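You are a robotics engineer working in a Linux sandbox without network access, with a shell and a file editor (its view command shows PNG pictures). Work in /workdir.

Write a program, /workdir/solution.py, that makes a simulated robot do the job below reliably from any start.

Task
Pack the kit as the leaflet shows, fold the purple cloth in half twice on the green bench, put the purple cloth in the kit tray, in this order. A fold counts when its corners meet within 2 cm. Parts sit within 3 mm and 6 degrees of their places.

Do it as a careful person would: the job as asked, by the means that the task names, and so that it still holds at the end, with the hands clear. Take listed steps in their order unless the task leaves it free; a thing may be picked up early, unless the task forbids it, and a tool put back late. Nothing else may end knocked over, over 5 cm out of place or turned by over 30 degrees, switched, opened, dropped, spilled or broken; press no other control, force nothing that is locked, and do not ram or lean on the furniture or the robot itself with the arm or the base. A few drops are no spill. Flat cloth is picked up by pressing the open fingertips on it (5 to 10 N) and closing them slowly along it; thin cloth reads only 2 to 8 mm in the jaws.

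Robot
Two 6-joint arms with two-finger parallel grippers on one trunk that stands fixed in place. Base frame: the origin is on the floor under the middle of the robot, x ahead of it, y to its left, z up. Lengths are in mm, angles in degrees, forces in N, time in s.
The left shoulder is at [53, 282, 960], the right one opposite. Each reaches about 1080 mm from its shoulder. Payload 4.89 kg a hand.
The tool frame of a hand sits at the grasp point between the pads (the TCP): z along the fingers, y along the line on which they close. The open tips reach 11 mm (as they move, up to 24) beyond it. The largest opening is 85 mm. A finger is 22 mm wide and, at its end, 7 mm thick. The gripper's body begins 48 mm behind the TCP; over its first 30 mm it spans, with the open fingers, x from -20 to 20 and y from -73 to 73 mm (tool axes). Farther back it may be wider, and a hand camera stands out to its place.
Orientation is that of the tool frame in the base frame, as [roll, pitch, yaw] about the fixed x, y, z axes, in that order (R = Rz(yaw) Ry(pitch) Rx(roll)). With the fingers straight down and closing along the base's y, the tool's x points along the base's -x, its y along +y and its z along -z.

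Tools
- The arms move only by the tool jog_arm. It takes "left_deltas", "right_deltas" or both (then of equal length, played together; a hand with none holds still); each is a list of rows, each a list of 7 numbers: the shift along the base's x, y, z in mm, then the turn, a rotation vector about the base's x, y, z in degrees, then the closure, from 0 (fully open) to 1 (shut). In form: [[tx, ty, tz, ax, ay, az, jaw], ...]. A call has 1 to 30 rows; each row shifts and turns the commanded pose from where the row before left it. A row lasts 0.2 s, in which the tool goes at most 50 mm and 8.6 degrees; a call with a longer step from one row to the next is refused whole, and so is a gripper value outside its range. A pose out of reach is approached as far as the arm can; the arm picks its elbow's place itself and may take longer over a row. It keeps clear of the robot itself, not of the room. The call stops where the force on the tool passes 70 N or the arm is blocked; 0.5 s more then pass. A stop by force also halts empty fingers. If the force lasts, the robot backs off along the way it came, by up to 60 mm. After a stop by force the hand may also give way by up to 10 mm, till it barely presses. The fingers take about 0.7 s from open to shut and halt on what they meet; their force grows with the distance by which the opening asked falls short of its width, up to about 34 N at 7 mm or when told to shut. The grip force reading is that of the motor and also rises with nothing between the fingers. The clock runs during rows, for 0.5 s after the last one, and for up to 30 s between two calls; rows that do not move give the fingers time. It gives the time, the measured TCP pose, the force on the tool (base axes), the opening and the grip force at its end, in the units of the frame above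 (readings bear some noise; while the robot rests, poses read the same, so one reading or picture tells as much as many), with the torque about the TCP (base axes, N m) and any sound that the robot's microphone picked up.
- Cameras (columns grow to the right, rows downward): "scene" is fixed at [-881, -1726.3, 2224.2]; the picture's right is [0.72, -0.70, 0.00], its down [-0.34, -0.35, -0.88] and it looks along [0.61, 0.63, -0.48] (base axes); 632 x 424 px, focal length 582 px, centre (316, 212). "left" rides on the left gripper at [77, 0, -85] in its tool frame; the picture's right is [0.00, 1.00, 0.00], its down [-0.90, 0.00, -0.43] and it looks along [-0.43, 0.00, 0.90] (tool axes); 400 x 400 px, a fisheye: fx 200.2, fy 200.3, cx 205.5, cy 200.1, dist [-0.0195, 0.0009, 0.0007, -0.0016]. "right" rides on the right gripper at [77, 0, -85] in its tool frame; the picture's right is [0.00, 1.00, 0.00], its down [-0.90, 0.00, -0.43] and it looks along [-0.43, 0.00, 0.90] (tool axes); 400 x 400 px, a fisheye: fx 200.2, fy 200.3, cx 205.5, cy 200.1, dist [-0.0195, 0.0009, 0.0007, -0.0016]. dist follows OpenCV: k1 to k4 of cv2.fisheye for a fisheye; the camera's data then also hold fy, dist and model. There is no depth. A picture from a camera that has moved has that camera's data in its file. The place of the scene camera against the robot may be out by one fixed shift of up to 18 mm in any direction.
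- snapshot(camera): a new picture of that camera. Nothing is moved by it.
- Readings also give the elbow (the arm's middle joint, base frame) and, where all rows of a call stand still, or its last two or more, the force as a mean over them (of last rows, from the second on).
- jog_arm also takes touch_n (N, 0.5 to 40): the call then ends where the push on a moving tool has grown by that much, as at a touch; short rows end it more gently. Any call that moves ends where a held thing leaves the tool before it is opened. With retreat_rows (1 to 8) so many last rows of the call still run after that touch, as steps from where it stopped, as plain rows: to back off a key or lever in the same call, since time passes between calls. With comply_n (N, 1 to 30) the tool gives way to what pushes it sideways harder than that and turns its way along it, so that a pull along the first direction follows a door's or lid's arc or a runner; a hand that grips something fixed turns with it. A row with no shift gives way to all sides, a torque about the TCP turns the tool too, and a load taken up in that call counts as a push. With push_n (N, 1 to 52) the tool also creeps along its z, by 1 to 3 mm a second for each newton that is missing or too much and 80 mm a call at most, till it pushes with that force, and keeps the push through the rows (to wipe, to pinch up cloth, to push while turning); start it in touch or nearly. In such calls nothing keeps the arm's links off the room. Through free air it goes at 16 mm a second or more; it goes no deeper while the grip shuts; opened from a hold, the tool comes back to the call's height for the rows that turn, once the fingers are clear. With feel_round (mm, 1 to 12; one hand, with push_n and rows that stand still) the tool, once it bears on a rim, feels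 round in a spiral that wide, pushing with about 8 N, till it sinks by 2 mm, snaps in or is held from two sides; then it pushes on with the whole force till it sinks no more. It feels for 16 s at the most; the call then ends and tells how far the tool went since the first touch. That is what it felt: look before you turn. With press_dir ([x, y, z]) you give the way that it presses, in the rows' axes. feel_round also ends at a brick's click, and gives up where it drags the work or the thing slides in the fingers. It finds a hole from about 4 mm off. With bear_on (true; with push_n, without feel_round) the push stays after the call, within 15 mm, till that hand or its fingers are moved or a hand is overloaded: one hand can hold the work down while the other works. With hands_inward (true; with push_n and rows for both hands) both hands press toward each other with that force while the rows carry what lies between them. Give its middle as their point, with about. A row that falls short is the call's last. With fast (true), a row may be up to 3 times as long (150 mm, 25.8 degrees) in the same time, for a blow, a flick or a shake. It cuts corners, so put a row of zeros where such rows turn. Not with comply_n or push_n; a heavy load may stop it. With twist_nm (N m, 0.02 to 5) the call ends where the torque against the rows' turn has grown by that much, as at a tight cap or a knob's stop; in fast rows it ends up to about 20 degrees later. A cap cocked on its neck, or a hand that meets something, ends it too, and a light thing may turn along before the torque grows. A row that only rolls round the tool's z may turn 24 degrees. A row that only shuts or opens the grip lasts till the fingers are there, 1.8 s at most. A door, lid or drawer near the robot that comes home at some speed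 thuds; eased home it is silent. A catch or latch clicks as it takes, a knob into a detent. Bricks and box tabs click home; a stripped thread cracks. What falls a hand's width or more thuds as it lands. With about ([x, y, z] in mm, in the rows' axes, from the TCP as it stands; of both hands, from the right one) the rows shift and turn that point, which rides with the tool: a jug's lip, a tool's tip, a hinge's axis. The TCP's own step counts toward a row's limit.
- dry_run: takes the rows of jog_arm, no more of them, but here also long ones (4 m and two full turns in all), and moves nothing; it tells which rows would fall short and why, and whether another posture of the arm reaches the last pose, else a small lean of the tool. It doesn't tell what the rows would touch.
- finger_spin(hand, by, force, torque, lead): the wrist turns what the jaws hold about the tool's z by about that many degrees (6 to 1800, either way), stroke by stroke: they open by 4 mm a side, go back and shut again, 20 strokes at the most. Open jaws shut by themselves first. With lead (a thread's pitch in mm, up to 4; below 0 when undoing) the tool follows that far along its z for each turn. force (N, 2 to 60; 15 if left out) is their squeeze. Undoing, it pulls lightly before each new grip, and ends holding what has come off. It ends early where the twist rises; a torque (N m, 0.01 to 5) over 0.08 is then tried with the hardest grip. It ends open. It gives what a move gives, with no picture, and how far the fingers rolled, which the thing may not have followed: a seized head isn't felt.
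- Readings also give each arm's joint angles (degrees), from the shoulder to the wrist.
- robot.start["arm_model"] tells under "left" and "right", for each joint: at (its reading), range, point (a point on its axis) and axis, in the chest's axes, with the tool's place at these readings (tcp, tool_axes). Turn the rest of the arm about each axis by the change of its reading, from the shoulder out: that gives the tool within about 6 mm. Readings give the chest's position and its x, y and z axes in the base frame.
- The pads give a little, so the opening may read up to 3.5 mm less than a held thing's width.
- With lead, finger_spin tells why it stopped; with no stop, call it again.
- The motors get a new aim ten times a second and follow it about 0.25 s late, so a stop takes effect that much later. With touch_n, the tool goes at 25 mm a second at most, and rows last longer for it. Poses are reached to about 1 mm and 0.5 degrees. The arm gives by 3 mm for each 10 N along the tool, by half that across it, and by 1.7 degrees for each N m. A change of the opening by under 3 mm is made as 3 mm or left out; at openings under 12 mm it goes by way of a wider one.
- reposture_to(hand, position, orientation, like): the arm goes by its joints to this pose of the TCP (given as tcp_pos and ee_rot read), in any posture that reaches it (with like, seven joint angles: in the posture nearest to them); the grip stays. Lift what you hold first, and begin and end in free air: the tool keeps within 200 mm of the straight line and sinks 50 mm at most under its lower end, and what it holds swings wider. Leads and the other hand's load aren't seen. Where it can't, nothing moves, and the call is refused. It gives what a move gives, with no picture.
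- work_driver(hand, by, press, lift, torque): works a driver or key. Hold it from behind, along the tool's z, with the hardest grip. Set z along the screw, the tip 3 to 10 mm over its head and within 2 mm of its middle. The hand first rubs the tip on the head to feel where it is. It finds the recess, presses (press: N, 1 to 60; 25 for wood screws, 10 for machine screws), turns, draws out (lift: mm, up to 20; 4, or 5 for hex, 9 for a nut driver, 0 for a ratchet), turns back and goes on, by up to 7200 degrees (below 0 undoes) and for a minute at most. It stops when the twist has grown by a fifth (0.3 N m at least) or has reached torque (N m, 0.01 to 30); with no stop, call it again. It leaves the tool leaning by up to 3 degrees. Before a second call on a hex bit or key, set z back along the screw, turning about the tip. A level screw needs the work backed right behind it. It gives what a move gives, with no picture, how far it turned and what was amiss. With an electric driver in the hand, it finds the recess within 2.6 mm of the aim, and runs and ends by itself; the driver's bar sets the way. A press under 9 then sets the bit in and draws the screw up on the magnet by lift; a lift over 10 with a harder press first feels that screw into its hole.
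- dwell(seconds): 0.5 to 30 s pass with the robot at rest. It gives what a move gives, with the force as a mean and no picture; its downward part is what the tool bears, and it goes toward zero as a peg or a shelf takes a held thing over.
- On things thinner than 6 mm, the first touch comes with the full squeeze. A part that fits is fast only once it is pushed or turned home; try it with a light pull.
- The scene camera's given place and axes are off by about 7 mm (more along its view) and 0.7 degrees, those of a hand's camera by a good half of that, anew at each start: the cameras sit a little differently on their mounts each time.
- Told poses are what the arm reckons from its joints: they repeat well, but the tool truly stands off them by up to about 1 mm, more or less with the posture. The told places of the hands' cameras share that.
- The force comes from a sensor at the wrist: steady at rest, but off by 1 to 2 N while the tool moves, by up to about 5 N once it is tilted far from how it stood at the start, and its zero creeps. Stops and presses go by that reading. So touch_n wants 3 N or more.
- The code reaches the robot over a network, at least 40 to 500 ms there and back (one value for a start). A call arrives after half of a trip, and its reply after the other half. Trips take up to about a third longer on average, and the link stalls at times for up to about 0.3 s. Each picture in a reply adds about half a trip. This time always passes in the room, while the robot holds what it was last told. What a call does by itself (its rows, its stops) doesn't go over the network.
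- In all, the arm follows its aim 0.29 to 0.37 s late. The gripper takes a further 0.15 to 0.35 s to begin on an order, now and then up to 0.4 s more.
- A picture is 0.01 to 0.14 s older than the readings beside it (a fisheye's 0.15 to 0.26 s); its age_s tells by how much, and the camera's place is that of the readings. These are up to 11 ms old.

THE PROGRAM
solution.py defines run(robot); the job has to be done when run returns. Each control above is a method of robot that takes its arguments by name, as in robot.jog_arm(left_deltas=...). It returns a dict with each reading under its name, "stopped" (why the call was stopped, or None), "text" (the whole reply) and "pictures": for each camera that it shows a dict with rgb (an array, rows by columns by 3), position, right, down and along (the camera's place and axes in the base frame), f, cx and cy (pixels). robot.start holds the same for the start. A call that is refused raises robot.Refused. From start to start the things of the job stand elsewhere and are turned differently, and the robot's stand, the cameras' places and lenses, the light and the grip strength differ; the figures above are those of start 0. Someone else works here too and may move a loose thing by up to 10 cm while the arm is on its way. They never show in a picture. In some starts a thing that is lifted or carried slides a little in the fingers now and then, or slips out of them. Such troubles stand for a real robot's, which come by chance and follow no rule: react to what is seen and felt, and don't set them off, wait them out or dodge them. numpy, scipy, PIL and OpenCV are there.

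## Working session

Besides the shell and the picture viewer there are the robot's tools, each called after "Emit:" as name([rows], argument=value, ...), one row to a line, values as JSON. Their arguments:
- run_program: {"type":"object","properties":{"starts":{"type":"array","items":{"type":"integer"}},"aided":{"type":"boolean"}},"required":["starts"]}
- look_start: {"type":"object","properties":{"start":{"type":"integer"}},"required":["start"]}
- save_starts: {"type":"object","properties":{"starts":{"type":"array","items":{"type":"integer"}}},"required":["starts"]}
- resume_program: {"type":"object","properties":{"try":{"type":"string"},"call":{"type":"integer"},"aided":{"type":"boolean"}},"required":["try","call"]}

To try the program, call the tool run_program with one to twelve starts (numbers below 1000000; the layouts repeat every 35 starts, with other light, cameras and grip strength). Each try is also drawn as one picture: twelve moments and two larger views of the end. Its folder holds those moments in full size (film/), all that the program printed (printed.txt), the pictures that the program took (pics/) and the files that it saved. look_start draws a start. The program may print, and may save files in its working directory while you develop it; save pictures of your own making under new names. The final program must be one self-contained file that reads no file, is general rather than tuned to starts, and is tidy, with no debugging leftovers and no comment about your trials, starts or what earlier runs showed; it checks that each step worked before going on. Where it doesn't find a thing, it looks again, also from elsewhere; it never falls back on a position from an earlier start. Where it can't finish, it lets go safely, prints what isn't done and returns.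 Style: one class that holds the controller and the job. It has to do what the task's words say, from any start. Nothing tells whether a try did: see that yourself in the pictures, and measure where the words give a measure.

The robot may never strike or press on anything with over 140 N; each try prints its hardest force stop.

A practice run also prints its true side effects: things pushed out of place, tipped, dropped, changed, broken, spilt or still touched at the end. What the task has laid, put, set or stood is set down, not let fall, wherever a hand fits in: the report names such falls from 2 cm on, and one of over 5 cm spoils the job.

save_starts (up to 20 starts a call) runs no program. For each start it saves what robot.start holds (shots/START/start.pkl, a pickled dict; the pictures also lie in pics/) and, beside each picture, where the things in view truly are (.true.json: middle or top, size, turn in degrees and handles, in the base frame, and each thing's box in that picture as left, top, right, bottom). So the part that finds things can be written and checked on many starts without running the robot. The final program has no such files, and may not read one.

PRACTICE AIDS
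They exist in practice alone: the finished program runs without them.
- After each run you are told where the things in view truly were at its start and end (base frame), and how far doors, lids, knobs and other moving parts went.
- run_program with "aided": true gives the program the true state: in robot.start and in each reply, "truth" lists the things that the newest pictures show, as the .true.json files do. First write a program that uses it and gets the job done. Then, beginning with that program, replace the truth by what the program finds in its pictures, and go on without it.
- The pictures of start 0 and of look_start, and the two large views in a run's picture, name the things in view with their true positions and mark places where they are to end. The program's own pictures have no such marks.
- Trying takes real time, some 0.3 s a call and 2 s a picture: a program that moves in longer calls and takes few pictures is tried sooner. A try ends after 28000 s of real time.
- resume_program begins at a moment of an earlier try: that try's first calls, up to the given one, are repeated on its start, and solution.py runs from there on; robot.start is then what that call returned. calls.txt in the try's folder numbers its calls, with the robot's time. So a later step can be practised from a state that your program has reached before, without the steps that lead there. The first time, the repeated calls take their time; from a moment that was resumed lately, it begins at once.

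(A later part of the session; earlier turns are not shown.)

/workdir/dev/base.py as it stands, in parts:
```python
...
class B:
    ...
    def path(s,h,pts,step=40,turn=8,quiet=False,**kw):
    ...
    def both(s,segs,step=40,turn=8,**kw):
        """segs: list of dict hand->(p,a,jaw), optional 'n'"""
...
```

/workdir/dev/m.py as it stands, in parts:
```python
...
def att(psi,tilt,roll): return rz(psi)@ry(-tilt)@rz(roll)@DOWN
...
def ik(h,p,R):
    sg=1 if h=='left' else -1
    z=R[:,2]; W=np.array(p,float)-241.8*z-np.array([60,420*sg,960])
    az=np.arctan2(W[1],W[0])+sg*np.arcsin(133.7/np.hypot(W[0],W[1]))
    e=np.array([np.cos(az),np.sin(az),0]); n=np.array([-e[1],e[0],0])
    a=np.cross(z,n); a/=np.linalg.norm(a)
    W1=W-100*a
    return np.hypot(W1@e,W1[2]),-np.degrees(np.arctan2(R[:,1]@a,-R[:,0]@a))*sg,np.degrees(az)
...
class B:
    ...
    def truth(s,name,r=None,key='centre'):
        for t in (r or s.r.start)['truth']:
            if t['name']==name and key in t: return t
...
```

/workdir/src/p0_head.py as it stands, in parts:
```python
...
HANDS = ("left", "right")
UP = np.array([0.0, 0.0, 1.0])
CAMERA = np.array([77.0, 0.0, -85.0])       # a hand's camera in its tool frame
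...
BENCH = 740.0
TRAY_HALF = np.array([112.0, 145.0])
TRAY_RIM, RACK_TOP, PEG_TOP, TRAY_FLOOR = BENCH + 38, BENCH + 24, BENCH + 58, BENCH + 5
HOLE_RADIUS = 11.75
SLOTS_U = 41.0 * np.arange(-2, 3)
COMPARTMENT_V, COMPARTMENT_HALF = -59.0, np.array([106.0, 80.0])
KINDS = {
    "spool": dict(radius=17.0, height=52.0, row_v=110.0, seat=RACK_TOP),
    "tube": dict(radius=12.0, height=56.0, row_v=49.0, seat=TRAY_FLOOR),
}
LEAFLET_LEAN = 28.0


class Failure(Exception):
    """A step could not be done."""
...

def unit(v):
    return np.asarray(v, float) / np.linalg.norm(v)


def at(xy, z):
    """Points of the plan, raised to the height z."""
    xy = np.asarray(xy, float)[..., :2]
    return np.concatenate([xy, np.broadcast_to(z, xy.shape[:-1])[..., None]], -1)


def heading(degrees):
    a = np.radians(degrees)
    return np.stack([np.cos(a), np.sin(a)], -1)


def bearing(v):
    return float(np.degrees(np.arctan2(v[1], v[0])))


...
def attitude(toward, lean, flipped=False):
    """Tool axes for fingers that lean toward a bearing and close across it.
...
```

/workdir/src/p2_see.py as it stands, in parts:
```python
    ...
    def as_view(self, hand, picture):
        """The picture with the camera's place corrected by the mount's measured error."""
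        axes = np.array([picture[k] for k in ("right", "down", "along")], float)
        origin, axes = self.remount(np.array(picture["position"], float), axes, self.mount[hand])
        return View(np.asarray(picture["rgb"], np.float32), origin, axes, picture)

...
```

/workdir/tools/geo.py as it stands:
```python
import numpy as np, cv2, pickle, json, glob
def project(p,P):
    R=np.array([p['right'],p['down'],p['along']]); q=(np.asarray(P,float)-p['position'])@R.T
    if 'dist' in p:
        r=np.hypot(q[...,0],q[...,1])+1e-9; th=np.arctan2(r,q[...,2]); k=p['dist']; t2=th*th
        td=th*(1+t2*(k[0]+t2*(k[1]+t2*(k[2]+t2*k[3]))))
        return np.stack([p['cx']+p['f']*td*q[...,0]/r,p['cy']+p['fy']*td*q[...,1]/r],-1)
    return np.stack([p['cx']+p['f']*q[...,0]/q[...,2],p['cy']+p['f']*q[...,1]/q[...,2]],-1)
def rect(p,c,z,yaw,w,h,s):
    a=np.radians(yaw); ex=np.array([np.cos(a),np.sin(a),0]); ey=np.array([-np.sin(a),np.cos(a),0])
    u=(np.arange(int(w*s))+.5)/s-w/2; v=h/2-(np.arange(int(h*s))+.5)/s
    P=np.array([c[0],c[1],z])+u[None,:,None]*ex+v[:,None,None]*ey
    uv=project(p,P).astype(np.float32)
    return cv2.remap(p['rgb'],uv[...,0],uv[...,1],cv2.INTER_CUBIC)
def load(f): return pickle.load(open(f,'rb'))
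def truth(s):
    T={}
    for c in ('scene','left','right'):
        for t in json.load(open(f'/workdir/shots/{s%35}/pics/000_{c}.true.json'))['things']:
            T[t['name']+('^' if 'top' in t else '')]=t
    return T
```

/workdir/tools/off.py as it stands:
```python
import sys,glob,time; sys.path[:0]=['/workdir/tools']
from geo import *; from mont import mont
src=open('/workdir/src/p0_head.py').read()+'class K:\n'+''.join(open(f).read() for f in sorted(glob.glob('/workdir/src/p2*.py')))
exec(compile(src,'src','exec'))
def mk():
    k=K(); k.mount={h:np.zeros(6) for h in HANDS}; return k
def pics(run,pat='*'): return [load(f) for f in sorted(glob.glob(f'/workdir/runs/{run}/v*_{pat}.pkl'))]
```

View /workdir/tmp/a.png

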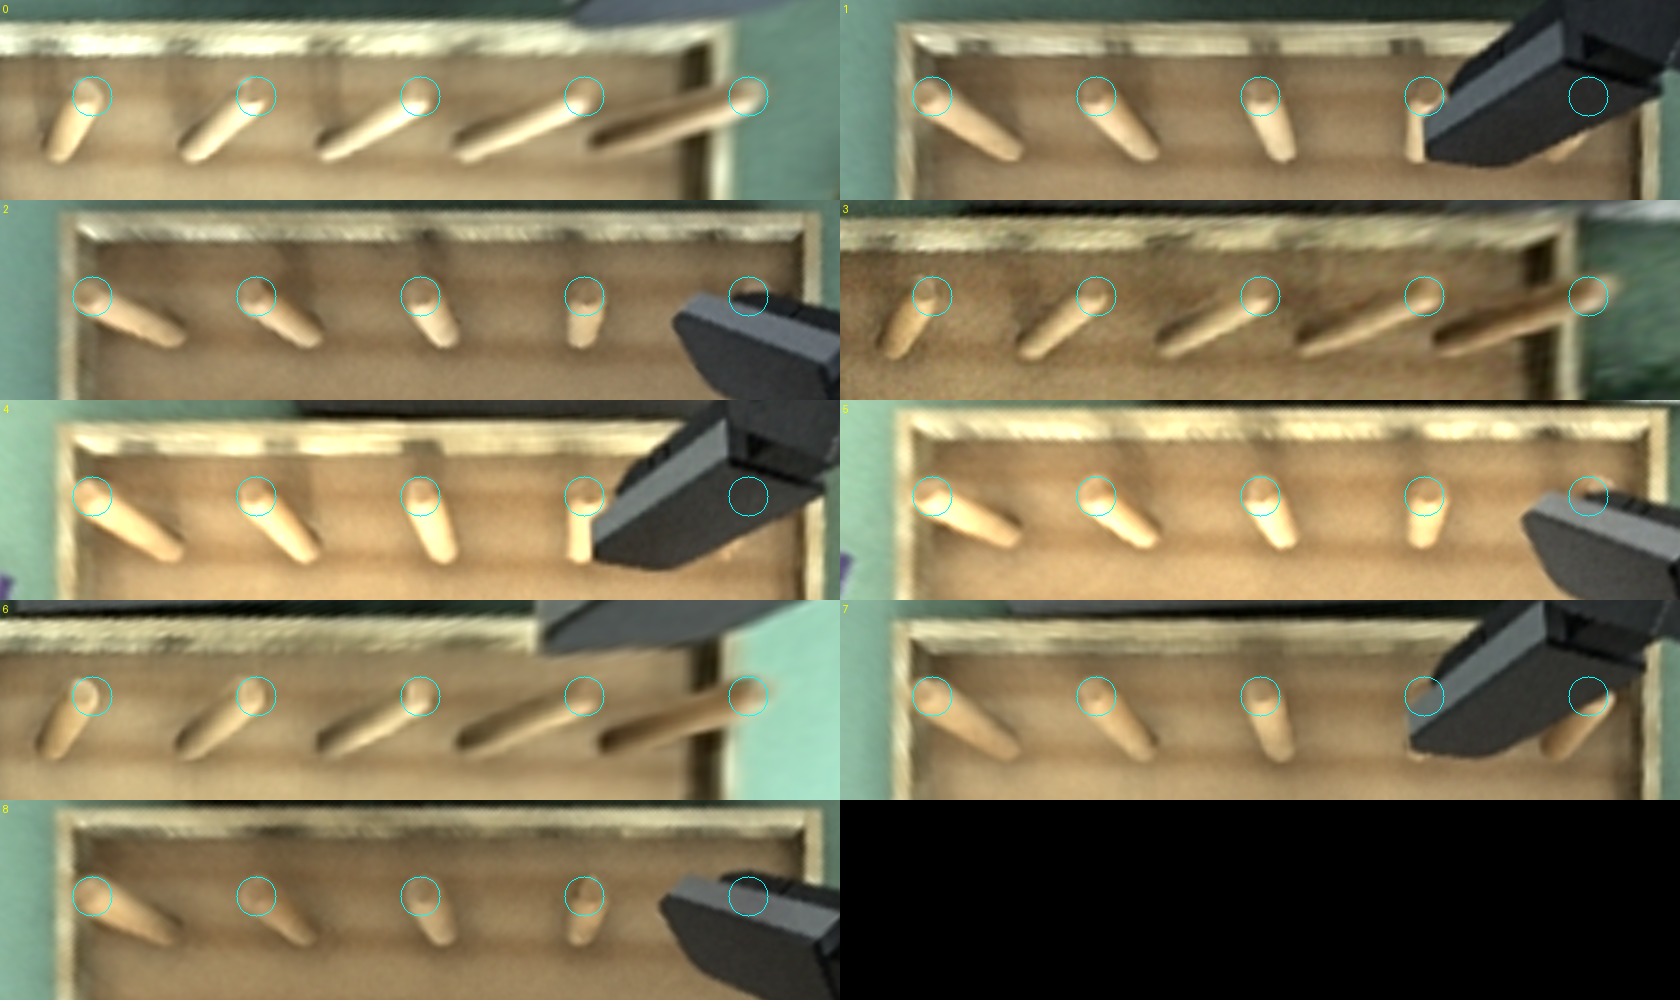

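```bash
cd /workdir && sed -i 's/SLOTS_U = 41.0/SLOTS_U = 42.0/; s/row_v=110.0/row_v=111.5/; s/row_v=49.0/row_v=50.0/' src/p0_head.py && python - <<'E'
s=open('/workdir/src/p0_head.py').read()
s=s.replace('''def unit(v):''','''@dataclass(eq=False)
class Part:
    """A spool or a tube: where it stands, on which level, and the slot that it belongs in."""
    kind: str
    colour: np.ndarray
    xy: np.ndarray
    foot: float = BENCH
    slot: int = -1
    seated: bool = False

    @property
    def radius(self):
        return KINDS[self.kind]["radius"]

    @property
    def height(self):
        return KINDS[self.kind]["height"]

    @property
    def top(self):
        return self.foot + self.height


def unit(v):''',1)
open('/workdir/src/p0_head.py','w').write(s)
E
cat > src/p1_move.py <<'E'
class KitPacker:
    """The controller of the two arms and the job that they do."""

    def __init__(self, robot):
        self.robot = robot
        self.reading = robot.start
        self.gap = {hand: 85.0 for hand in HANDS}
        self.mount = {hand: np.zeros(6) for hand in HANDS}
        self.parts = []
        self.tray_middle = self.tray_axes = self.leaflet_foot = None

    # ------------------------------------------------------------------ moving

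    def pose(self, hand):
        axes = Rotation.from_euler("xyz", self.reading[hand + "_ee_rot"], degrees=True).as_matrix()
        return np.array(self.reading[hand + "_tcp_pos"], float), axes

    def play(self, *legs, step=45.0, twist=8.0, **options):
        """Moves through the legs and tells whether the hands got to the end of them.

        A leg maps hands to (position, axes, gap), where None keeps what is; under "rows" it may
        name the least number of rows that it lasts.
        """
        hands = [hand for hand in HANDS if any(hand in leg for leg in legs)]
        now = {hand: (*self.pose(hand), self.gap[hand]) for hand in hands}
        rows = {hand: [] for hand in hands}
        for leg in legs:
            count, changes = leg.get("rows", 1), {}
            for hand in hands:
                old = now[hand]
                new = now[hand] = [o if n is None else n for o, n in zip(old, leg.get(hand, old))]
                shift = np.asarray(new[0], float) - old[0]
                swing = Rotation.from_matrix(new[1] @ old[1].T).as_rotvec(degrees=True)
                count = int(np.ceil(max(count, np.linalg.norm(shift) / step, np.linalg.norm(swing) / twist)))
                changes[hand] = np.r_[shift, swing], old[2], new[2]
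            for hand, (change, old_gap, new_gap) in changes.items():
                for gap in np.linspace(old_gap, new_gap, count + 1)[1:]:
                    rows[hand].append([*(change / count).tolist(), float(np.clip(1 - gap / 85, 0, 1))])
        for hand in hands:
            self.gap[hand] = now[hand][2]
        for first in range(0, len(rows[hands[0]]), 30):
            deltas = {hand + "_deltas": rows[hand][first:first + 30] for hand in hands}
            self.reading = self.robot.jog_arm(**deltas, **options)
            if self.reading["stopped"] or any("out of reach" in key for key in self.reading):
                return False
        return True

    def go(self, hand, position=None, axes=None, gap=None, rows=1, **options):
        return self.play({hand: (position, axes, gap), "rows": rows}, **options)

    def settle(self, hand, position, axes):
        """Takes out what is left of a move's error."""
        for _ in range(3):
            here, turned = self.pose(hand)
            if (np.linalg.norm(here - position) < 0.3
                    and Rotation.from_matrix(turned @ axes.T).magnitude() < np.radians(0.2)):
                break
            self.go(hand, position, axes, rows=2)

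    def look(self, hand):
        return self.as_view(hand, self.robot.snapshot(camera=hand)["pictures"][hand])

    def look_from(self, hand, place, axes):
        """Brings the hand's camera to a place, or as near to it as the arm gets, and looks."""
        self.go(hand, np.asarray(place, float) - axes @ CAMERA, axes)
        return self.look(hand)

    @staticmethod
    def in_reach(hand, position, axes):
        """Whether the arm gets to the pose without being stretched out or wound up at the wrist."""
        side = 1 if hand == "left" else -1
        wrist = position - 241.8 * axes[:, 2] - [60, 420 * side, 960]
        across = np.hypot(*wrist[:2])
        if across < 250:
            return False
        forward = at(heading(bearing(wrist) + side * np.degrees(np.arcsin(133.7 / across))), 0)
        link = unit(np.cross(axes[:, 2], np.cross(UP, forward)))
        forearm = wrist - 100 * link
        roll = np.degrees(np.arctan2(axes[:, 1] @ link, -axes[:, 0] @ link))
        return bool(np.hypot(forearm @ forward, forearm[2]) < 803 and (side * roll > -100 or hand == "left")
                    and abs(roll) < 170)

E
cat > src/p3_plan.py <<'E'
    # ------------------------------------------------------------------ planning grasps

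    def on_tray(self, u, v):
        return self.tray_middle + np.stack(np.broadcast_arrays(u, v), -1) @ self.tray_axes

    def slot_place(self, kind, slot):
        return self.on_tray(SLOTS_U[slot], KINDS[kind]["row_v"])

    @staticmethod
    def hand_shape(gap):
        """Points on the outside of a hand, in its tool frame."""
        half = gap / 2
        blocks = [  # half width, inner and outer side, from and to along the fingers
            (11, half, half + 7, -15, 22), (14, half + 5, half + 22, -30, -18), (18, half, half + 30, -48, -32),
            (20, 0, max(half + 30, 62), -78, -48), (42, 0, 45, -160, -80), (60, 0, 60, -290, -170)]
        points = [[x, side * y, z] for width, inner, outer, back, front in blocks for side in (-1, 1)
                  for x in (-width, 0, width) for y in (inner, outer) for z in np.linspace(back, front, 5)]
        return np.array(points + [CAMERA + 22 * side * d for d in np.eye(3) for side in (-1, 1)])

    def clearance(self, part, xy, top, axes, gap):
        """The room between everything else and a hand that has come down on a part's top."""
        points = at(xy, top) + self.hand_shape(gap) @ axes.T
        posts = [(other.xy, other.radius, other.top) for other in self.parts if other is not part]
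        posts += [(peg, 5, PEG_TOP) for peg in self.slot_place("spool", np.arange(5))
                  if np.linalg.norm(peg - xy) > 10]
        room = [np.maximum(np.linalg.norm(points[:, :2] - middle, axis=1) - radius, points[:, 2] - height)
                for middle, radius, height in posts]
        outside = (np.abs((points[:, :2] - self.tray_middle) @ self.tray_axes.T) - TRAY_HALF).max(1)
        room.append(np.maximum(np.maximum(outside, -outside - 6), points[:, 2] - TRAY_RIM))
        room.append(self.leaflet_foot - 8 + (points[:, 2] - BENCH) * np.tan(np.radians(LEAFLET_LEAN))
                    - points[:, 0])
        return float(np.min(room))

    def best_approach(self, hand, part, xy, top, lean):
        """The tool axes that leave most room at a place, and that room; None if it is out of reach."""
        flipped = hand == "right"
        best = (-np.inf, None)
        for toward in range(10, 131, 5) if flipped else range(-120, 31, 5):
            axes = attitude(toward, lean, flipped)
            if all(self.in_reach(hand, at(xy, z), axes) for z in (top - 3, CARRY + part.height)):
                room = self.clearance(part, xy, top, axes, 2 * part.radius + 2 * JAW_PLAY)
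                room = min(room, 8) + 0.05 * min(room, 20) - 0.004 * abs(abs(toward) - 65)
                if room > best[0]:
                    best = (room, axes)
        return best

    def plan_transfer(self, hand, part, xy, foot):
        """Tool axes for taking the part and for standing it at xy, with one lean for both."""
        best = (1.5, None)
        for lean in range(10, 51, 5) if hand == "right" else (5, 10, 15, 20, 25):
            room_to, put = self.best_approach(hand, part, xy, foot + part.height, lean)
            room_from, take = self.best_approach(hand, part, part.xy, part.top, lean)
            worth = min(room_from, room_to) - 0.03 * abs(lean - 35)
            if worth > best[0]:
                best = (worth, (take, put))
        self.dbg = best[0]
        return best[1]

E
python - <<'E'
s=open('/workdir/src/p0_head.py').read()
s=s.replace('LEAFLET_LEAN = 28.0\n','LEAFLET_LEAN = 28.0\nCARRY = BENCH + 86      # the level of a carried part\'s foot: over everything on the bench\nJAW_PLAY = 4.0          # between each open finger and a part\n')
open('/workdir/src/p0_head.py','w').write(s)
s=open('/workdir/tools/off.py').read()
s=s.replace("+'class K:\\n'+''.join(open(f).read() for f in sorted(glob.glob('/workdir/src/p2*.py')))","+''.join(open(f).read() for f in sorted(glob.glob('/workdir/src/p[1-8]*.py')))").replace("k=K(); k.mount={h:np.zeros(6) for h in HANDS}; return k","import types; return KitPacker(types.SimpleNamespace(start={}))")
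open('/workdir/tools/off.py','w').write(s)
E
cat > tools/plan_test.py <<'E'
import sys; sys.path[:0]=['/workdir/tools']
from off import *
from off import mk
SP=['black','red','teal','purple','white']; TU=['yellow','pink','blue','orange','green']
def desc(R): z=R[:,2]; return f"{bearing(z):.0f}/{np.degrees(np.arccos(-z[2])):.0f}"
for s in range(35):
  for rev in (0,1):
    k=mk(); T=truth(s); tr=T['kit tray']; k.tray_middle=np.array(tr['centre'][:2]); k.tray_axes=np.array([heading(tr['yaw']),heading(tr['yaw']+90)]); k.leaflet_foot=T['green bench^']['top'][0]+(66 if s>=25 else 82)
    try: k.parts=[Part('spool',None,np.array(T[f'short {c} spool']['centre'][:2]),slot=i) for i,c in enumerate(SP)]+[Part('tube',None,np.array(T[f'{c} bead tube']['centre'][:2]),slot=i) for i,c in enumerate(TU)]
    except KeyError as e: print(s,e); break
    out=[]
    for p in sorted(k.parts,key=lambda p:(p.kind,(1 if rev else -1)*k.slot_place(p.kind,p.slot)[1])):
        xy=k.slot_place(p.kind,p.slot); pl=k.plan_transfer('right',p,xy,KINDS[p.kind]['seat'])
        if pl is None: out.append(f'{p.kind[0]}{p.slot}:NO')
        elif k.dbg<4: out.append(f'{p.kind[0]}{p.slot}:{k.dbg:.1f} {desc(pl[0])} {desc(pl[1])}')
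        p.xy=xy; p.foot=KINDS[p.kind]['seat']
    if out: print(s,'R->L' if rev else 'L->R',*out)
E
time python tools/plan_test.py
```

```text
0 L->R s1:NO s2:NO s3:NO t0:NO
0 R->L s3:NO s2:NO s1:NO s0:NO t0:NO
1 L->R s0:NO s1:NO s2:NO s3:NO s4:NO t0:NO
1 R->L s4:NO s3:NO s2:NO s1:NO s0:NO t0:NO
2 L->R s1:NO s2:NO t0:NO
2 R->L s2:NO s1:NO s0:NO t0:NO
3 L->R s1:NO s2:NO t0:NO
3 R->L s2:NO s1:NO s0:NO t0:NO
4 L->R s0:NO s1:NO s2:NO s3:NO t0:NO
4 R->L s3:NO s2:NO s1:NO s0:NO t0:NO
5 L->R s1:NO s2:NO s3:NO t0:NO
5 R->L s3:NO s2:NO s1:NO s0:NO t0:NO
6 L->R s0:NO s1:NO s2:NO s3:NO t0:NO
6 R->L s3:NO s2:NO s1:NO s0:NO t0:NO
7 L->R s1:NO s2:NO s3:NO t0:NO
7 R->L s3:NO s2:NO s1:NO s0:NO t0:NO
8 L->R s1:NO t0:NO
8 R->L s1:NO s0:NO t0:NO
9 L->R s1:NO s2:NO t0:NO
9 R->L s2:NO s1:NO s0:NO t0:NO
10 L->R s1:NO
10 R->L s1:NO s0:NO
11 L->R s0:NO s1:NO s2:NO s3:NO s4:NO t0:NO
11 R->L s4:NO s3:NO s2:NO s1:NO s0:NO t0:NO
12 L->R s0:NO s1:NO s2:NO s3:NO s4:NO t0:NO
12 R->L s4:NO s3:NO s2:NO s1:NO s0:NO t0:NO
13 L->R s1:NO s2:NO s3:NO t0:NO
13 R->L s3:NO s2:NO s1:NO s0:NO t0:NO
14 L->R s1:2.7 80/45 95/45 t0:1.8 80/20 15/20
14 R->L s0:NO t0:1.8 80/20 15/20
15 L->R s1:NO s2:NO t0:NO
15 R->L s2:NO s1:NO s0:NO t0:NO
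16 L->R s1:NO t0:2.6 85/40 105/40
16 R->L s1:NO s0:NO t0:2.6 85/40 105/40
17 L->R s0:NO s1:NO s2:NO s3:NO t0:NO
17 R->L s3:NO s2:NO s1:NO s0:NO t0:NO
18 L->R s0:NO s1:NO s2:NO s3:NO t0:NO
18 R->L s3:NO s2:NO s1:NO s0:NO t0:NO
19 L->R s0:NO s1:NO s2:NO s3:NO s4:NO t0:NO
19 R->L s3:NO s2:NO s1:NO s0:NO t0:NO
20 L->R s0:NO s1:NO s2:NO s3:NO t0:NO
20 R->L s3:NO s2:NO s1:NO s0:NO t0:NO
21 L->R s1:NO t0:1.6 75/40 105/40
21 R->L s1:NO s0:NO t0:1.6 75/40 105/40
22 L->R s1:NO t0:NO
22 R->L s1:NO s0:NO t0:NO
23 L->R s1:NO s2:NO s3:NO t0:NO
23 R->L s3:NO s2:NO s1:NO s0:NO t0:NO
24 L->R s1:NO s2:NO t0:NO
24 R->L s2:NO s1:NO s0:NO t0:NO
25 L->R s1:NO s2:NO t0:NO
25 R->L s2:NO s1:NO s0:NO t0:NO
26 L->R s1:NO s2:NO t0:NO
26 R->L s2:NO s1:NO s0:NO t0:NO
27 L->R s0:NO s1:NO s2:NO s3:NO t0:NO t4:2.1 90/15 100/15
27 R->L s3:NO s2:NO s1:NO s0:NO t4:2.1 90/15 100/15 t0:NO
28 L->R s1:NO s2:NO s3:NO t0:NO
28 R->L s3:NO s2:NO s1:NO s0:NO t0:NO
29 L->R s1:NO s2:NO t0:NO
29 R->L s2:NO s1:NO s0:NO t0:NO
30 L->R s0:NO s1:NO t0:NO
30 R->L s1:NO s0:NO t0:NO
32 L->R s1:NO s2:NO t0:NO
32 R->L s2:NO s1:NO s0:NO t0:NO
33 L->R s0:NO s1:NO s2:NO s3:NO t0:NO
33 R->L s3:NO s2:NO s1:NO s0:NO t0:NO
34 L->R s1:NO s2:NO s3:NO t0:NO
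34 R->L s3:NO s2:NO s1:NO s0:NO t0:NO
real	2m38.682s
user	2m38.352s
sys	0m0.172s
```

```bash
cd /workdir && python - <<'E'
s=open('/workdir/src/p3_plan.py').read()
a=s.index('    def clearance(')
s=s[:a]+'''    def clearance(self, part, xy, points):
        """The room between points of a hand and everything but the part, which is to stand at xy."""
        posts = [(*other.xy, other.radius, other.top) for other in self.parts if other is not part]
        posts += [(*peg, 5, PEG_TOP) for peg in self.slot_place("spool", np.arange(5))
                  if np.linalg.norm(peg - xy) > 10]
        posts = np.array(posts)[:, None]
        low = points[points[:, 2] < CARRY + 10]
        by_posts = np.maximum(np.linalg.norm(low[:, :2] - posts[..., :2], axis=-1) - posts[..., 2],
                              low[:, 2] - posts[..., 3])
        outside = (np.abs((low[:, :2] - self.tray_middle) @ self.tray_axes.T) - TRAY_HALF).max(1)
        by_walls = np.maximum(np.maximum(outside, -outside - 6), low[:, 2] - TRAY_RIM)
        leaflet = self.leaflet_foot - 8 + (points[:, 2] - BENCH) * np.tan(np.radians(LEAFLET_LEAN))
        return float(min(by_posts.min(), by_walls.min(), (leaflet - points[:, 0]).min()))

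    def best_approach(self, hand, part, xy, top, lean, grip):
        """The most room that a hand can have with the part's top at a place, and its axes for that."""
        flipped = hand == "right"
        shape = self.hand_shape(2 * part.radius + 2 * JAW_PLAY)
        best = (-np.inf, None)
        for toward in range(10, 131, 5) if flipped else range(-120, 31, 5):
            axes = attitude(toward, lean, flipped)
            tcp = at(xy, top) - axes @ grip
            if self.in_reach(hand, tcp, axes) and self.in_reach(hand, tcp + 80 * UP, axes):
                room = self.clearance(part, xy, tcp + shape @ axes.T)
                room = min(room, 6) + 0.05 * min(room, 20) - 0.004 * abs(abs(toward) - 65)
                if room > best[0]:
                    best = (room, axes)
        return best

    def plan_transfer(self, hand, part, xy, foot):
        """How to take the part and stand it at xy: the tool's axes at either end, which have one
        lean so that the part stays upright, and the place of the part's top in the tool frame."""
        best = (1.0, None)
        flipped = hand == "right"
        for lean in range(15, 51, 5) if flipped else (5, 15, 25):
            up = attitude(0, lean, flipped)[2]
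            for rank, (across, along) in enumerate(PAD_SPOTS):
                grip = np.array([across if flipped else -across, 0, along]) + KINDS[part.kind]["bite"] * up
                room_to, put = self.best_approach(hand, part, xy, foot + part.height, lean, grip)
                if room_to > best[0]:
                    room_from, take = self.best_approach(hand, part, part.xy, part.top, lean, grip)
                    worth = min(room_from, room_to) - 0.03 * abs(lean - 35) - 0.7 * rank
                    if worth > best[0]:
                        best = (worth, (take, put, grip))
                        self.dbg = min(room_from, room_to), rank
        return best[1]

'''
open('/workdir/src/p3_plan.py','w').write(s)
s=open('/workdir/src/p0_head.py').read()
s=s.replace('JAW_PLAY = 4.0 ','PAD_SPOTS = ((0, 7), (0, 13), (4, 17))      # where on a pad to take a part: across it, along it\nJAW_PLAY = 3.0 ').replace('row_v=111.5,','row_v=111.5, bite=8.0,').replace('row_v=50.0,','row_v=50.0, bite=5.0,')
open('/workdir/src/p0_head.py','w').write(s)
s=open('/workdir/tools/plan_test.py').read()
s=s.replace("for rev in (0,1)","for rev in (0,)").replace("elif k.dbg<4: out.append(f'{p.kind[0]}{p.slot}:{k.dbg:.1f} ","elif k.dbg[0]<4 or k.dbg[1]>1: out.append(f'{p.kind[0]}{p.slot}:{k.dbg[0]:.1f}g{k.dbg[1]} ").replace("if pl is None: out.append(f'{p.kind[0]}{p.slot}:NO')","if pl is None:\n            p.xy=k.on_tray(-40,-30); p.foot=745; pl=k.plan_transfer('left',p,xy,KINDS[p.kind]['seat']); out.append(f'{p.kind[0]}{p.slot}:NO('+(f'{k.dbg[0]:.1f}g{k.dbg[1]} {desc(pl[1])}' if pl else 'NO')+')')")
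open('/workdir/tools/plan_test.py','w').write(s)
E
time python tools/plan_test.py
```

```text
0 L->R s1:NO(6.5g0 -85/25) s2:NO(6.5g0 -85/25) t0:6.1g2 85/30 20/30
1 L->R s0:NO(6.6g0 -65/25) s1:NO(6.4g0 -80/25) s2:NO(6.3g0 -70/25) s3:NO(6.3g0 -70/25) s4:NO(4.6g0 -60/25) t0:5.4g2 90/35 15/35
2 L->R s1:NO(6.5g0 -90/25) s2:NO(6.5g0 -90/25) t0:6.1g2 100/30 20/30
3 L->R s1:NO(6.5g0 -90/25) s2:NO(6.5g0 -90/25) t0:6.1g2 85/30 20/30
4 L->R s1:NO(6.5g0 -90/25) s2:NO(6.5g0 -90/25) s3:6.6g2 100/50 95/50 t0:6.1g2 95/30 20/30
5 L->R s1:NO(6.5g0 -85/25) s2:NO(6.5g0 -85/25) s3:6.4g2 90/50 95/50 t0:6.1g2 85/30 20/30
6 L->R s1:NO(6.5g0 -85/25) s2:NO(6.3g0 -70/25) s3:NO(6.3g0 -70/25) t0:6.1g2 80/30 15/30
7 L->R s1:NO(6.5g0 -85/25) s2:NO(6.5g0 -80/25) s3:6.7g2 65/50 90/50 t0:6.1g2 85/30 15/30
8 L->R s1:NO(6.5g0 -90/25)
9 L->R s1:NO(6.5g0 -90/25) s2:NO(6.5g0 -90/25)
10 L->R s1:NO(6.5g0 -90/25)
11 L->R s1:NO(6.4g0 -80/25) s2:NO(6.3g0 -65/25) s3:NO(6.3g0 -65/25) s4:NO(NO) t0:6.1g2 75/30 15/30
12 L->R s0:NO(6.6g0 -65/25) s1:NO(6.4g0 -85/25) s2:NO(6.3g0 -70/25) s3:NO(6.3g0 -70/25) s4:NO(6.3g0 -70/25) t0:5.4g2 85/35 15/35
13 L->R s1:NO(6.5g0 -85/25) s2:NO(6.5g0 -85/25) t0:6.1g2 90/30 20/30
15 L->R s1:NO(6.5g0 -95/25) t0:6.1g2 90/30 15/30
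16 L->R s1:NO(6.5g0 -90/25)
17 L->R s1:NO(6.5g0 -90/25) s2:NO(6.5g0 -90/25) t0:6.1g2 80/30 20/30
18 L->R s0:NO(6.6g0 -65/25) s1:NO(6.4g0 -85/25) s2:NO(6.3g0 -70/25) s3:NO(6.3g0 -70/25) t0:6.1g2 90/30 15/30
19 L->R s0:NO(6.6g0 -65/25) s1:NO(6.5g0 -90/25) s2:NO(6.5g0 -90/25) s3:NO(6.5g0 -90/25) s4:NO(6.5g0 -90/25) t0:5.4g2 85/35 20/35
20 L->R s1:NO(6.4g0 -85/25) s2:NO(6.3g0 -70/25) s3:NO(6.3g0 -70/25) t0:6.1g2 85/30 15/30
21 L->R s1:NO(6.5g0 -95/25)
22 L->R s1:NO(6.5g0 -90/25)
23 L->R s1:NO(6.5g0 -90/25) s2:NO(6.5g0 -85/25) s3:6.7g2 90/50 90/50
24 L->R s1:NO(6.5g0 -90/25) s2:NO(6.5g0 -90/25) t0:6.1g2 85/30 20/30
25 L->R s1:NO(6.4g0 -85/25) s2:NO(6.3g0 -70/25)
26 L->R s1:NO(6.5g0 -90/25) s2:NO(6.5g0 -90/25)
27 L->R s1:NO(6.5g0 -90/25) s2:NO(6.5g0 -90/25) s3:NO(6.5g0 -90/25) t0:6.1g2 90/30 20/30
28 L->R s1:NO(6.5g0 -85/25) s2:NO(6.4g0 -80/25)
29 L->R s1:NO(6.5g0 -90/25) s2:NO(6.5g0 -90/25)
30 L->R s0:6.2g2 70/35 10/35 s1:NO(6.5g0 -95/25)
32 L->R s1:NO(6.5g0 -90/25) s2:NO(6.5g0 -90/25)
33 L->R s1:NO(6.3g0 -75/25) s2:NO(6.3g0 -75/25) s3:NO(6.3g0 -70/25) t0:6.1g2 85/30 15/30
34 L->R s1:NO(6.5g0 -90/25) s2:NO(6.5g0 -90/25) t0:6.1g2 80/30 20/30
real	1m33.233s
user	1m32.600s
sys	0m0.176s
```

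```bash
cd /workdir && python - <<'E'
import sys; sys.path[:0]=['/workdir/tools']
from off import *
from off import mk
k=mk(); T=truth(0); tr=T['kit tray']; k.tray_middle=np.array(tr['centre'][:2]); k.tray_axes=np.array([heading(tr['yaw']),heading(tr['yaw']+90)]); k.leaflet_foot=957
k.parts=[Part('spool',None,k.slot_place('spool',0),foot=764),Part('spool',None,np.array([700,-200.]))]; p=k.parts[1]; xy=k.slot_place('spool',1); print(xy)
for lean in (30,35,40,45,50):
    grip=np.array([4,0,17])+8*attitude(0,lean,True)[2]; o=[]
    for tw in range(40,95,5):
        ax=attitude(tw,lean,True); tcp=at(xy,816)-ax@grip; S=k.hand_shape(40); pts=tcp+S@ax.T
        c=[k.clearance(p,xy,q[None]) if q[2]<836 else 99 for q in pts]
        o.append(f"{tw}:{'+' if k.in_reach('right',tcp,ax) else '-'}{min(c):.1f}")
    print(lean,*o,S[np.argmin(c)])
E
```

```text
[889.41516764 165.55804264]
30 40:-0.2 45:-2.1 50:-4.3 55:-6.6 60:-9.0 65:-10.8 70:-12.6 75:-14.4 80:-16.3 85:-18.2 90:-18.2 [-11.  20.  22.]
35 40:-0.2 45:-2.1 50:-4.3 55:-6.6 60:-9.0 65:-10.8 70:-12.5 75:-14.4 80:-16.2 85:-17.3 90:-17.3 [-11.  20.  22.]
40 40:-0.2 45:-2.1 50:-4.3 55:-6.6 60:-9.0 65:-10.8 70:-12.6 75:-14.4 80:-16.3 85:-16.5 90:-16.5 [-11.  20.  22.]
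45 40:-0.3 45:-2.2 50:-4.4 55:-6.7 60:-9.1 65:-10.9 70:-12.7 75:-14.5 80:-15.5 85:-15.5 90:-15.9 [-11.  20.  22.]
50 40:-0.4 45:-2.4 50:-4.5 55:-6.8 60:-9.2 65:-11.1 70:-12.8 75:-13.1 80:-13.1 85:-14.1 90:-15.3 [-11.  20.  22.]
```

```bash
cd /workdir && python - <<'E'
exec(open('/workdir/dev/m.py').read())
for xy in ((889,165),(953,142),(953,58)):
  for lean in (30,40,45,50,60):
    o=[]
    for tw in range(30,95,10):
        R=att(tw,lean,-180); g=np.array([4,0,17])+8*R[2]; p=np.array([*xy,816])-R@g
        a=ik('right',p,R); o.append(f"{tw}:{a[0]:.0f}/{a[1]:.0f}")
    print(xy,lean,*o)
E
grep -n "reach" runs/005_start2/printed.txt | head; tail -8 runs/005_start2/printed.txt | cut -c1-220
```

```text
(889, 165) 30 30:786/178 40:785/168 50:788/157 60:795/147 70:806/136 80:821/125 90:838/113
(889, 165) 40 30:759/178 40:758/169 50:762/159 60:770/149 70:783/138 80:800/126 90:821/113
(889, 165) 45 30:749/178 40:748/169 50:752/160 60:761/150 70:774/139 80:792/127 90:815/114
(889, 165) 50 30:742/178 40:741/170 50:745/161 60:754/152 70:768/141 80:786/129 90:809/115
(889, 165) 60 30:737/178 40:735/172 50:740/165 60:751/157 70:765/147 80:783/134 90:805/118
(953, 142) 30 30:826/175 40:827/165 50:831/155 60:839/144 70:851/133 80:866/122 90:885/110
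(953, 142) 40 30:799/175 40:800/166 50:805/156 60:814/146 70:828/135 80:847/123 90:869/110
(953, 142) 45 30:789/176 40:790/167 50:795/158 60:805/148 70:820/136 80:839/124 90:863/111
(953, 142) 50 30:782/176 40:782/168 50:788/159 60:799/149 70:814/138 80:834/126 90:858/111
(953, 142) 60 30:776/177 40:777/170 50:783/163 60:796/154 70:812/144 80:831/131 90:853/114
(953, 58) 30 30:783/171 40:785/160 50:791/150 60:801/139 70:814/128 80:831/117 90:851/105
(953, 58) 40 30:756/171 40:758/162 50:765/152 60:777/141 70:793/130 80:813/117 90:837/104
(953, 58) 45 30:746/172 40:748/163 50:756/153 60:768/143 70:785/131 80:806/118 90:832/104
(953, 58) 50 30:739/172 40:741/164 50:749/155 60:762/144 70:779/133 80:800/119 90:827/104
(953, 58) 60 30:733/174 40:736/167 50:745/159 60:759/150 70:776/138 80:796/123 90:822/105
r t=27.5 to [ 657.3 -135.2  792.1] [  70.   32. -180.] err [-0.1  0.   0.3] dR 0.22 F [-0.4, 0.7, 0.6] gap 34.1 gf 44.1 j7 116.6  
r t=29.0 to [ 657. -135.  880.] [  70.   32. -180.] err [ 0.   0.5 -0.3] dR 0.22 F [-0.5, 0.2, -0.4] gap 34.1 gf 43.9 j7 116.7  
r t=31.7 to [889. 111. 870.] [  45.   32. -180.] err [-0.3  0.3 -0.1] dR 0.30 F [-0.9, -0.2, -0.1] gap 34.1 gf 44.0 j7 160.1  
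l t=35.2 to [822.7 223.2 864.3] [-50.  50.   0.] err [ 0.5 -0.9 -0.1] dR 0.31 F [0.0, -1.1, -1.3] gap 85.2 gf 0.1 j7 -44.9  
r t=37.3 to [889. 111. 810.] [  45.   32. -180.] err [ 0.7 -0.1 36.6] dR 0.40 F [-0.4, 0.3, 0.3] gap 34.1 gf 43.7 j7 160.1 stopped in row 7 (right hand): the force on the tool changed by as much as was asked; the command
r t=39.2 to [889.7 110.9 846.6] [  45.   32. -180.] err [-0.1  0.   0.4] dR 0.28 F [-0.6, 0.3, 0.4] gap 46.4 gf 0.0 j7 160.0  
{'name': 'short black spool', 'centre': [890.0, 112.0, 790.0], 'size': [34.0, 34.0, 52.0], 'yaw': 125.0, 'tilt': 0, 'foot_top_z': [764.0, 816.0]}
r t=40.6 to [889. 111. 890.] [  45.   32. -180.] err [0.1 0.4 0.6] dR 0.22 F [-0.6, -0.1, 0.0] gap 46.4 gf 0.0 j7 160.2  
```

```bash
cd /workdir && python - <<'E'
s=open('/workdir/src/p1_move.py').read()
a=s.index('        return bool(np.hypot(forearm')
s=s[:a]+'''        return bool(np.hypot(forearm @ forward, forearm[2]) < 803 and -120 < roll < 170)

'''
open('/workdir/src/p1_move.py','w').write(s)
E
time python tools/plan_test.py
```

```text
1 L->R s0:NO(6.6g0 -65/25) s1:6.4g2 70/45 55/45
12 L->R s0:NO(6.6g0 -65/25) s1:6.5g2 65/45 55/45
19 L->R s0:6.3g2 40/50 50/50
real	2m48.424s
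user	2m47.504s
sys	0m0.076s
```

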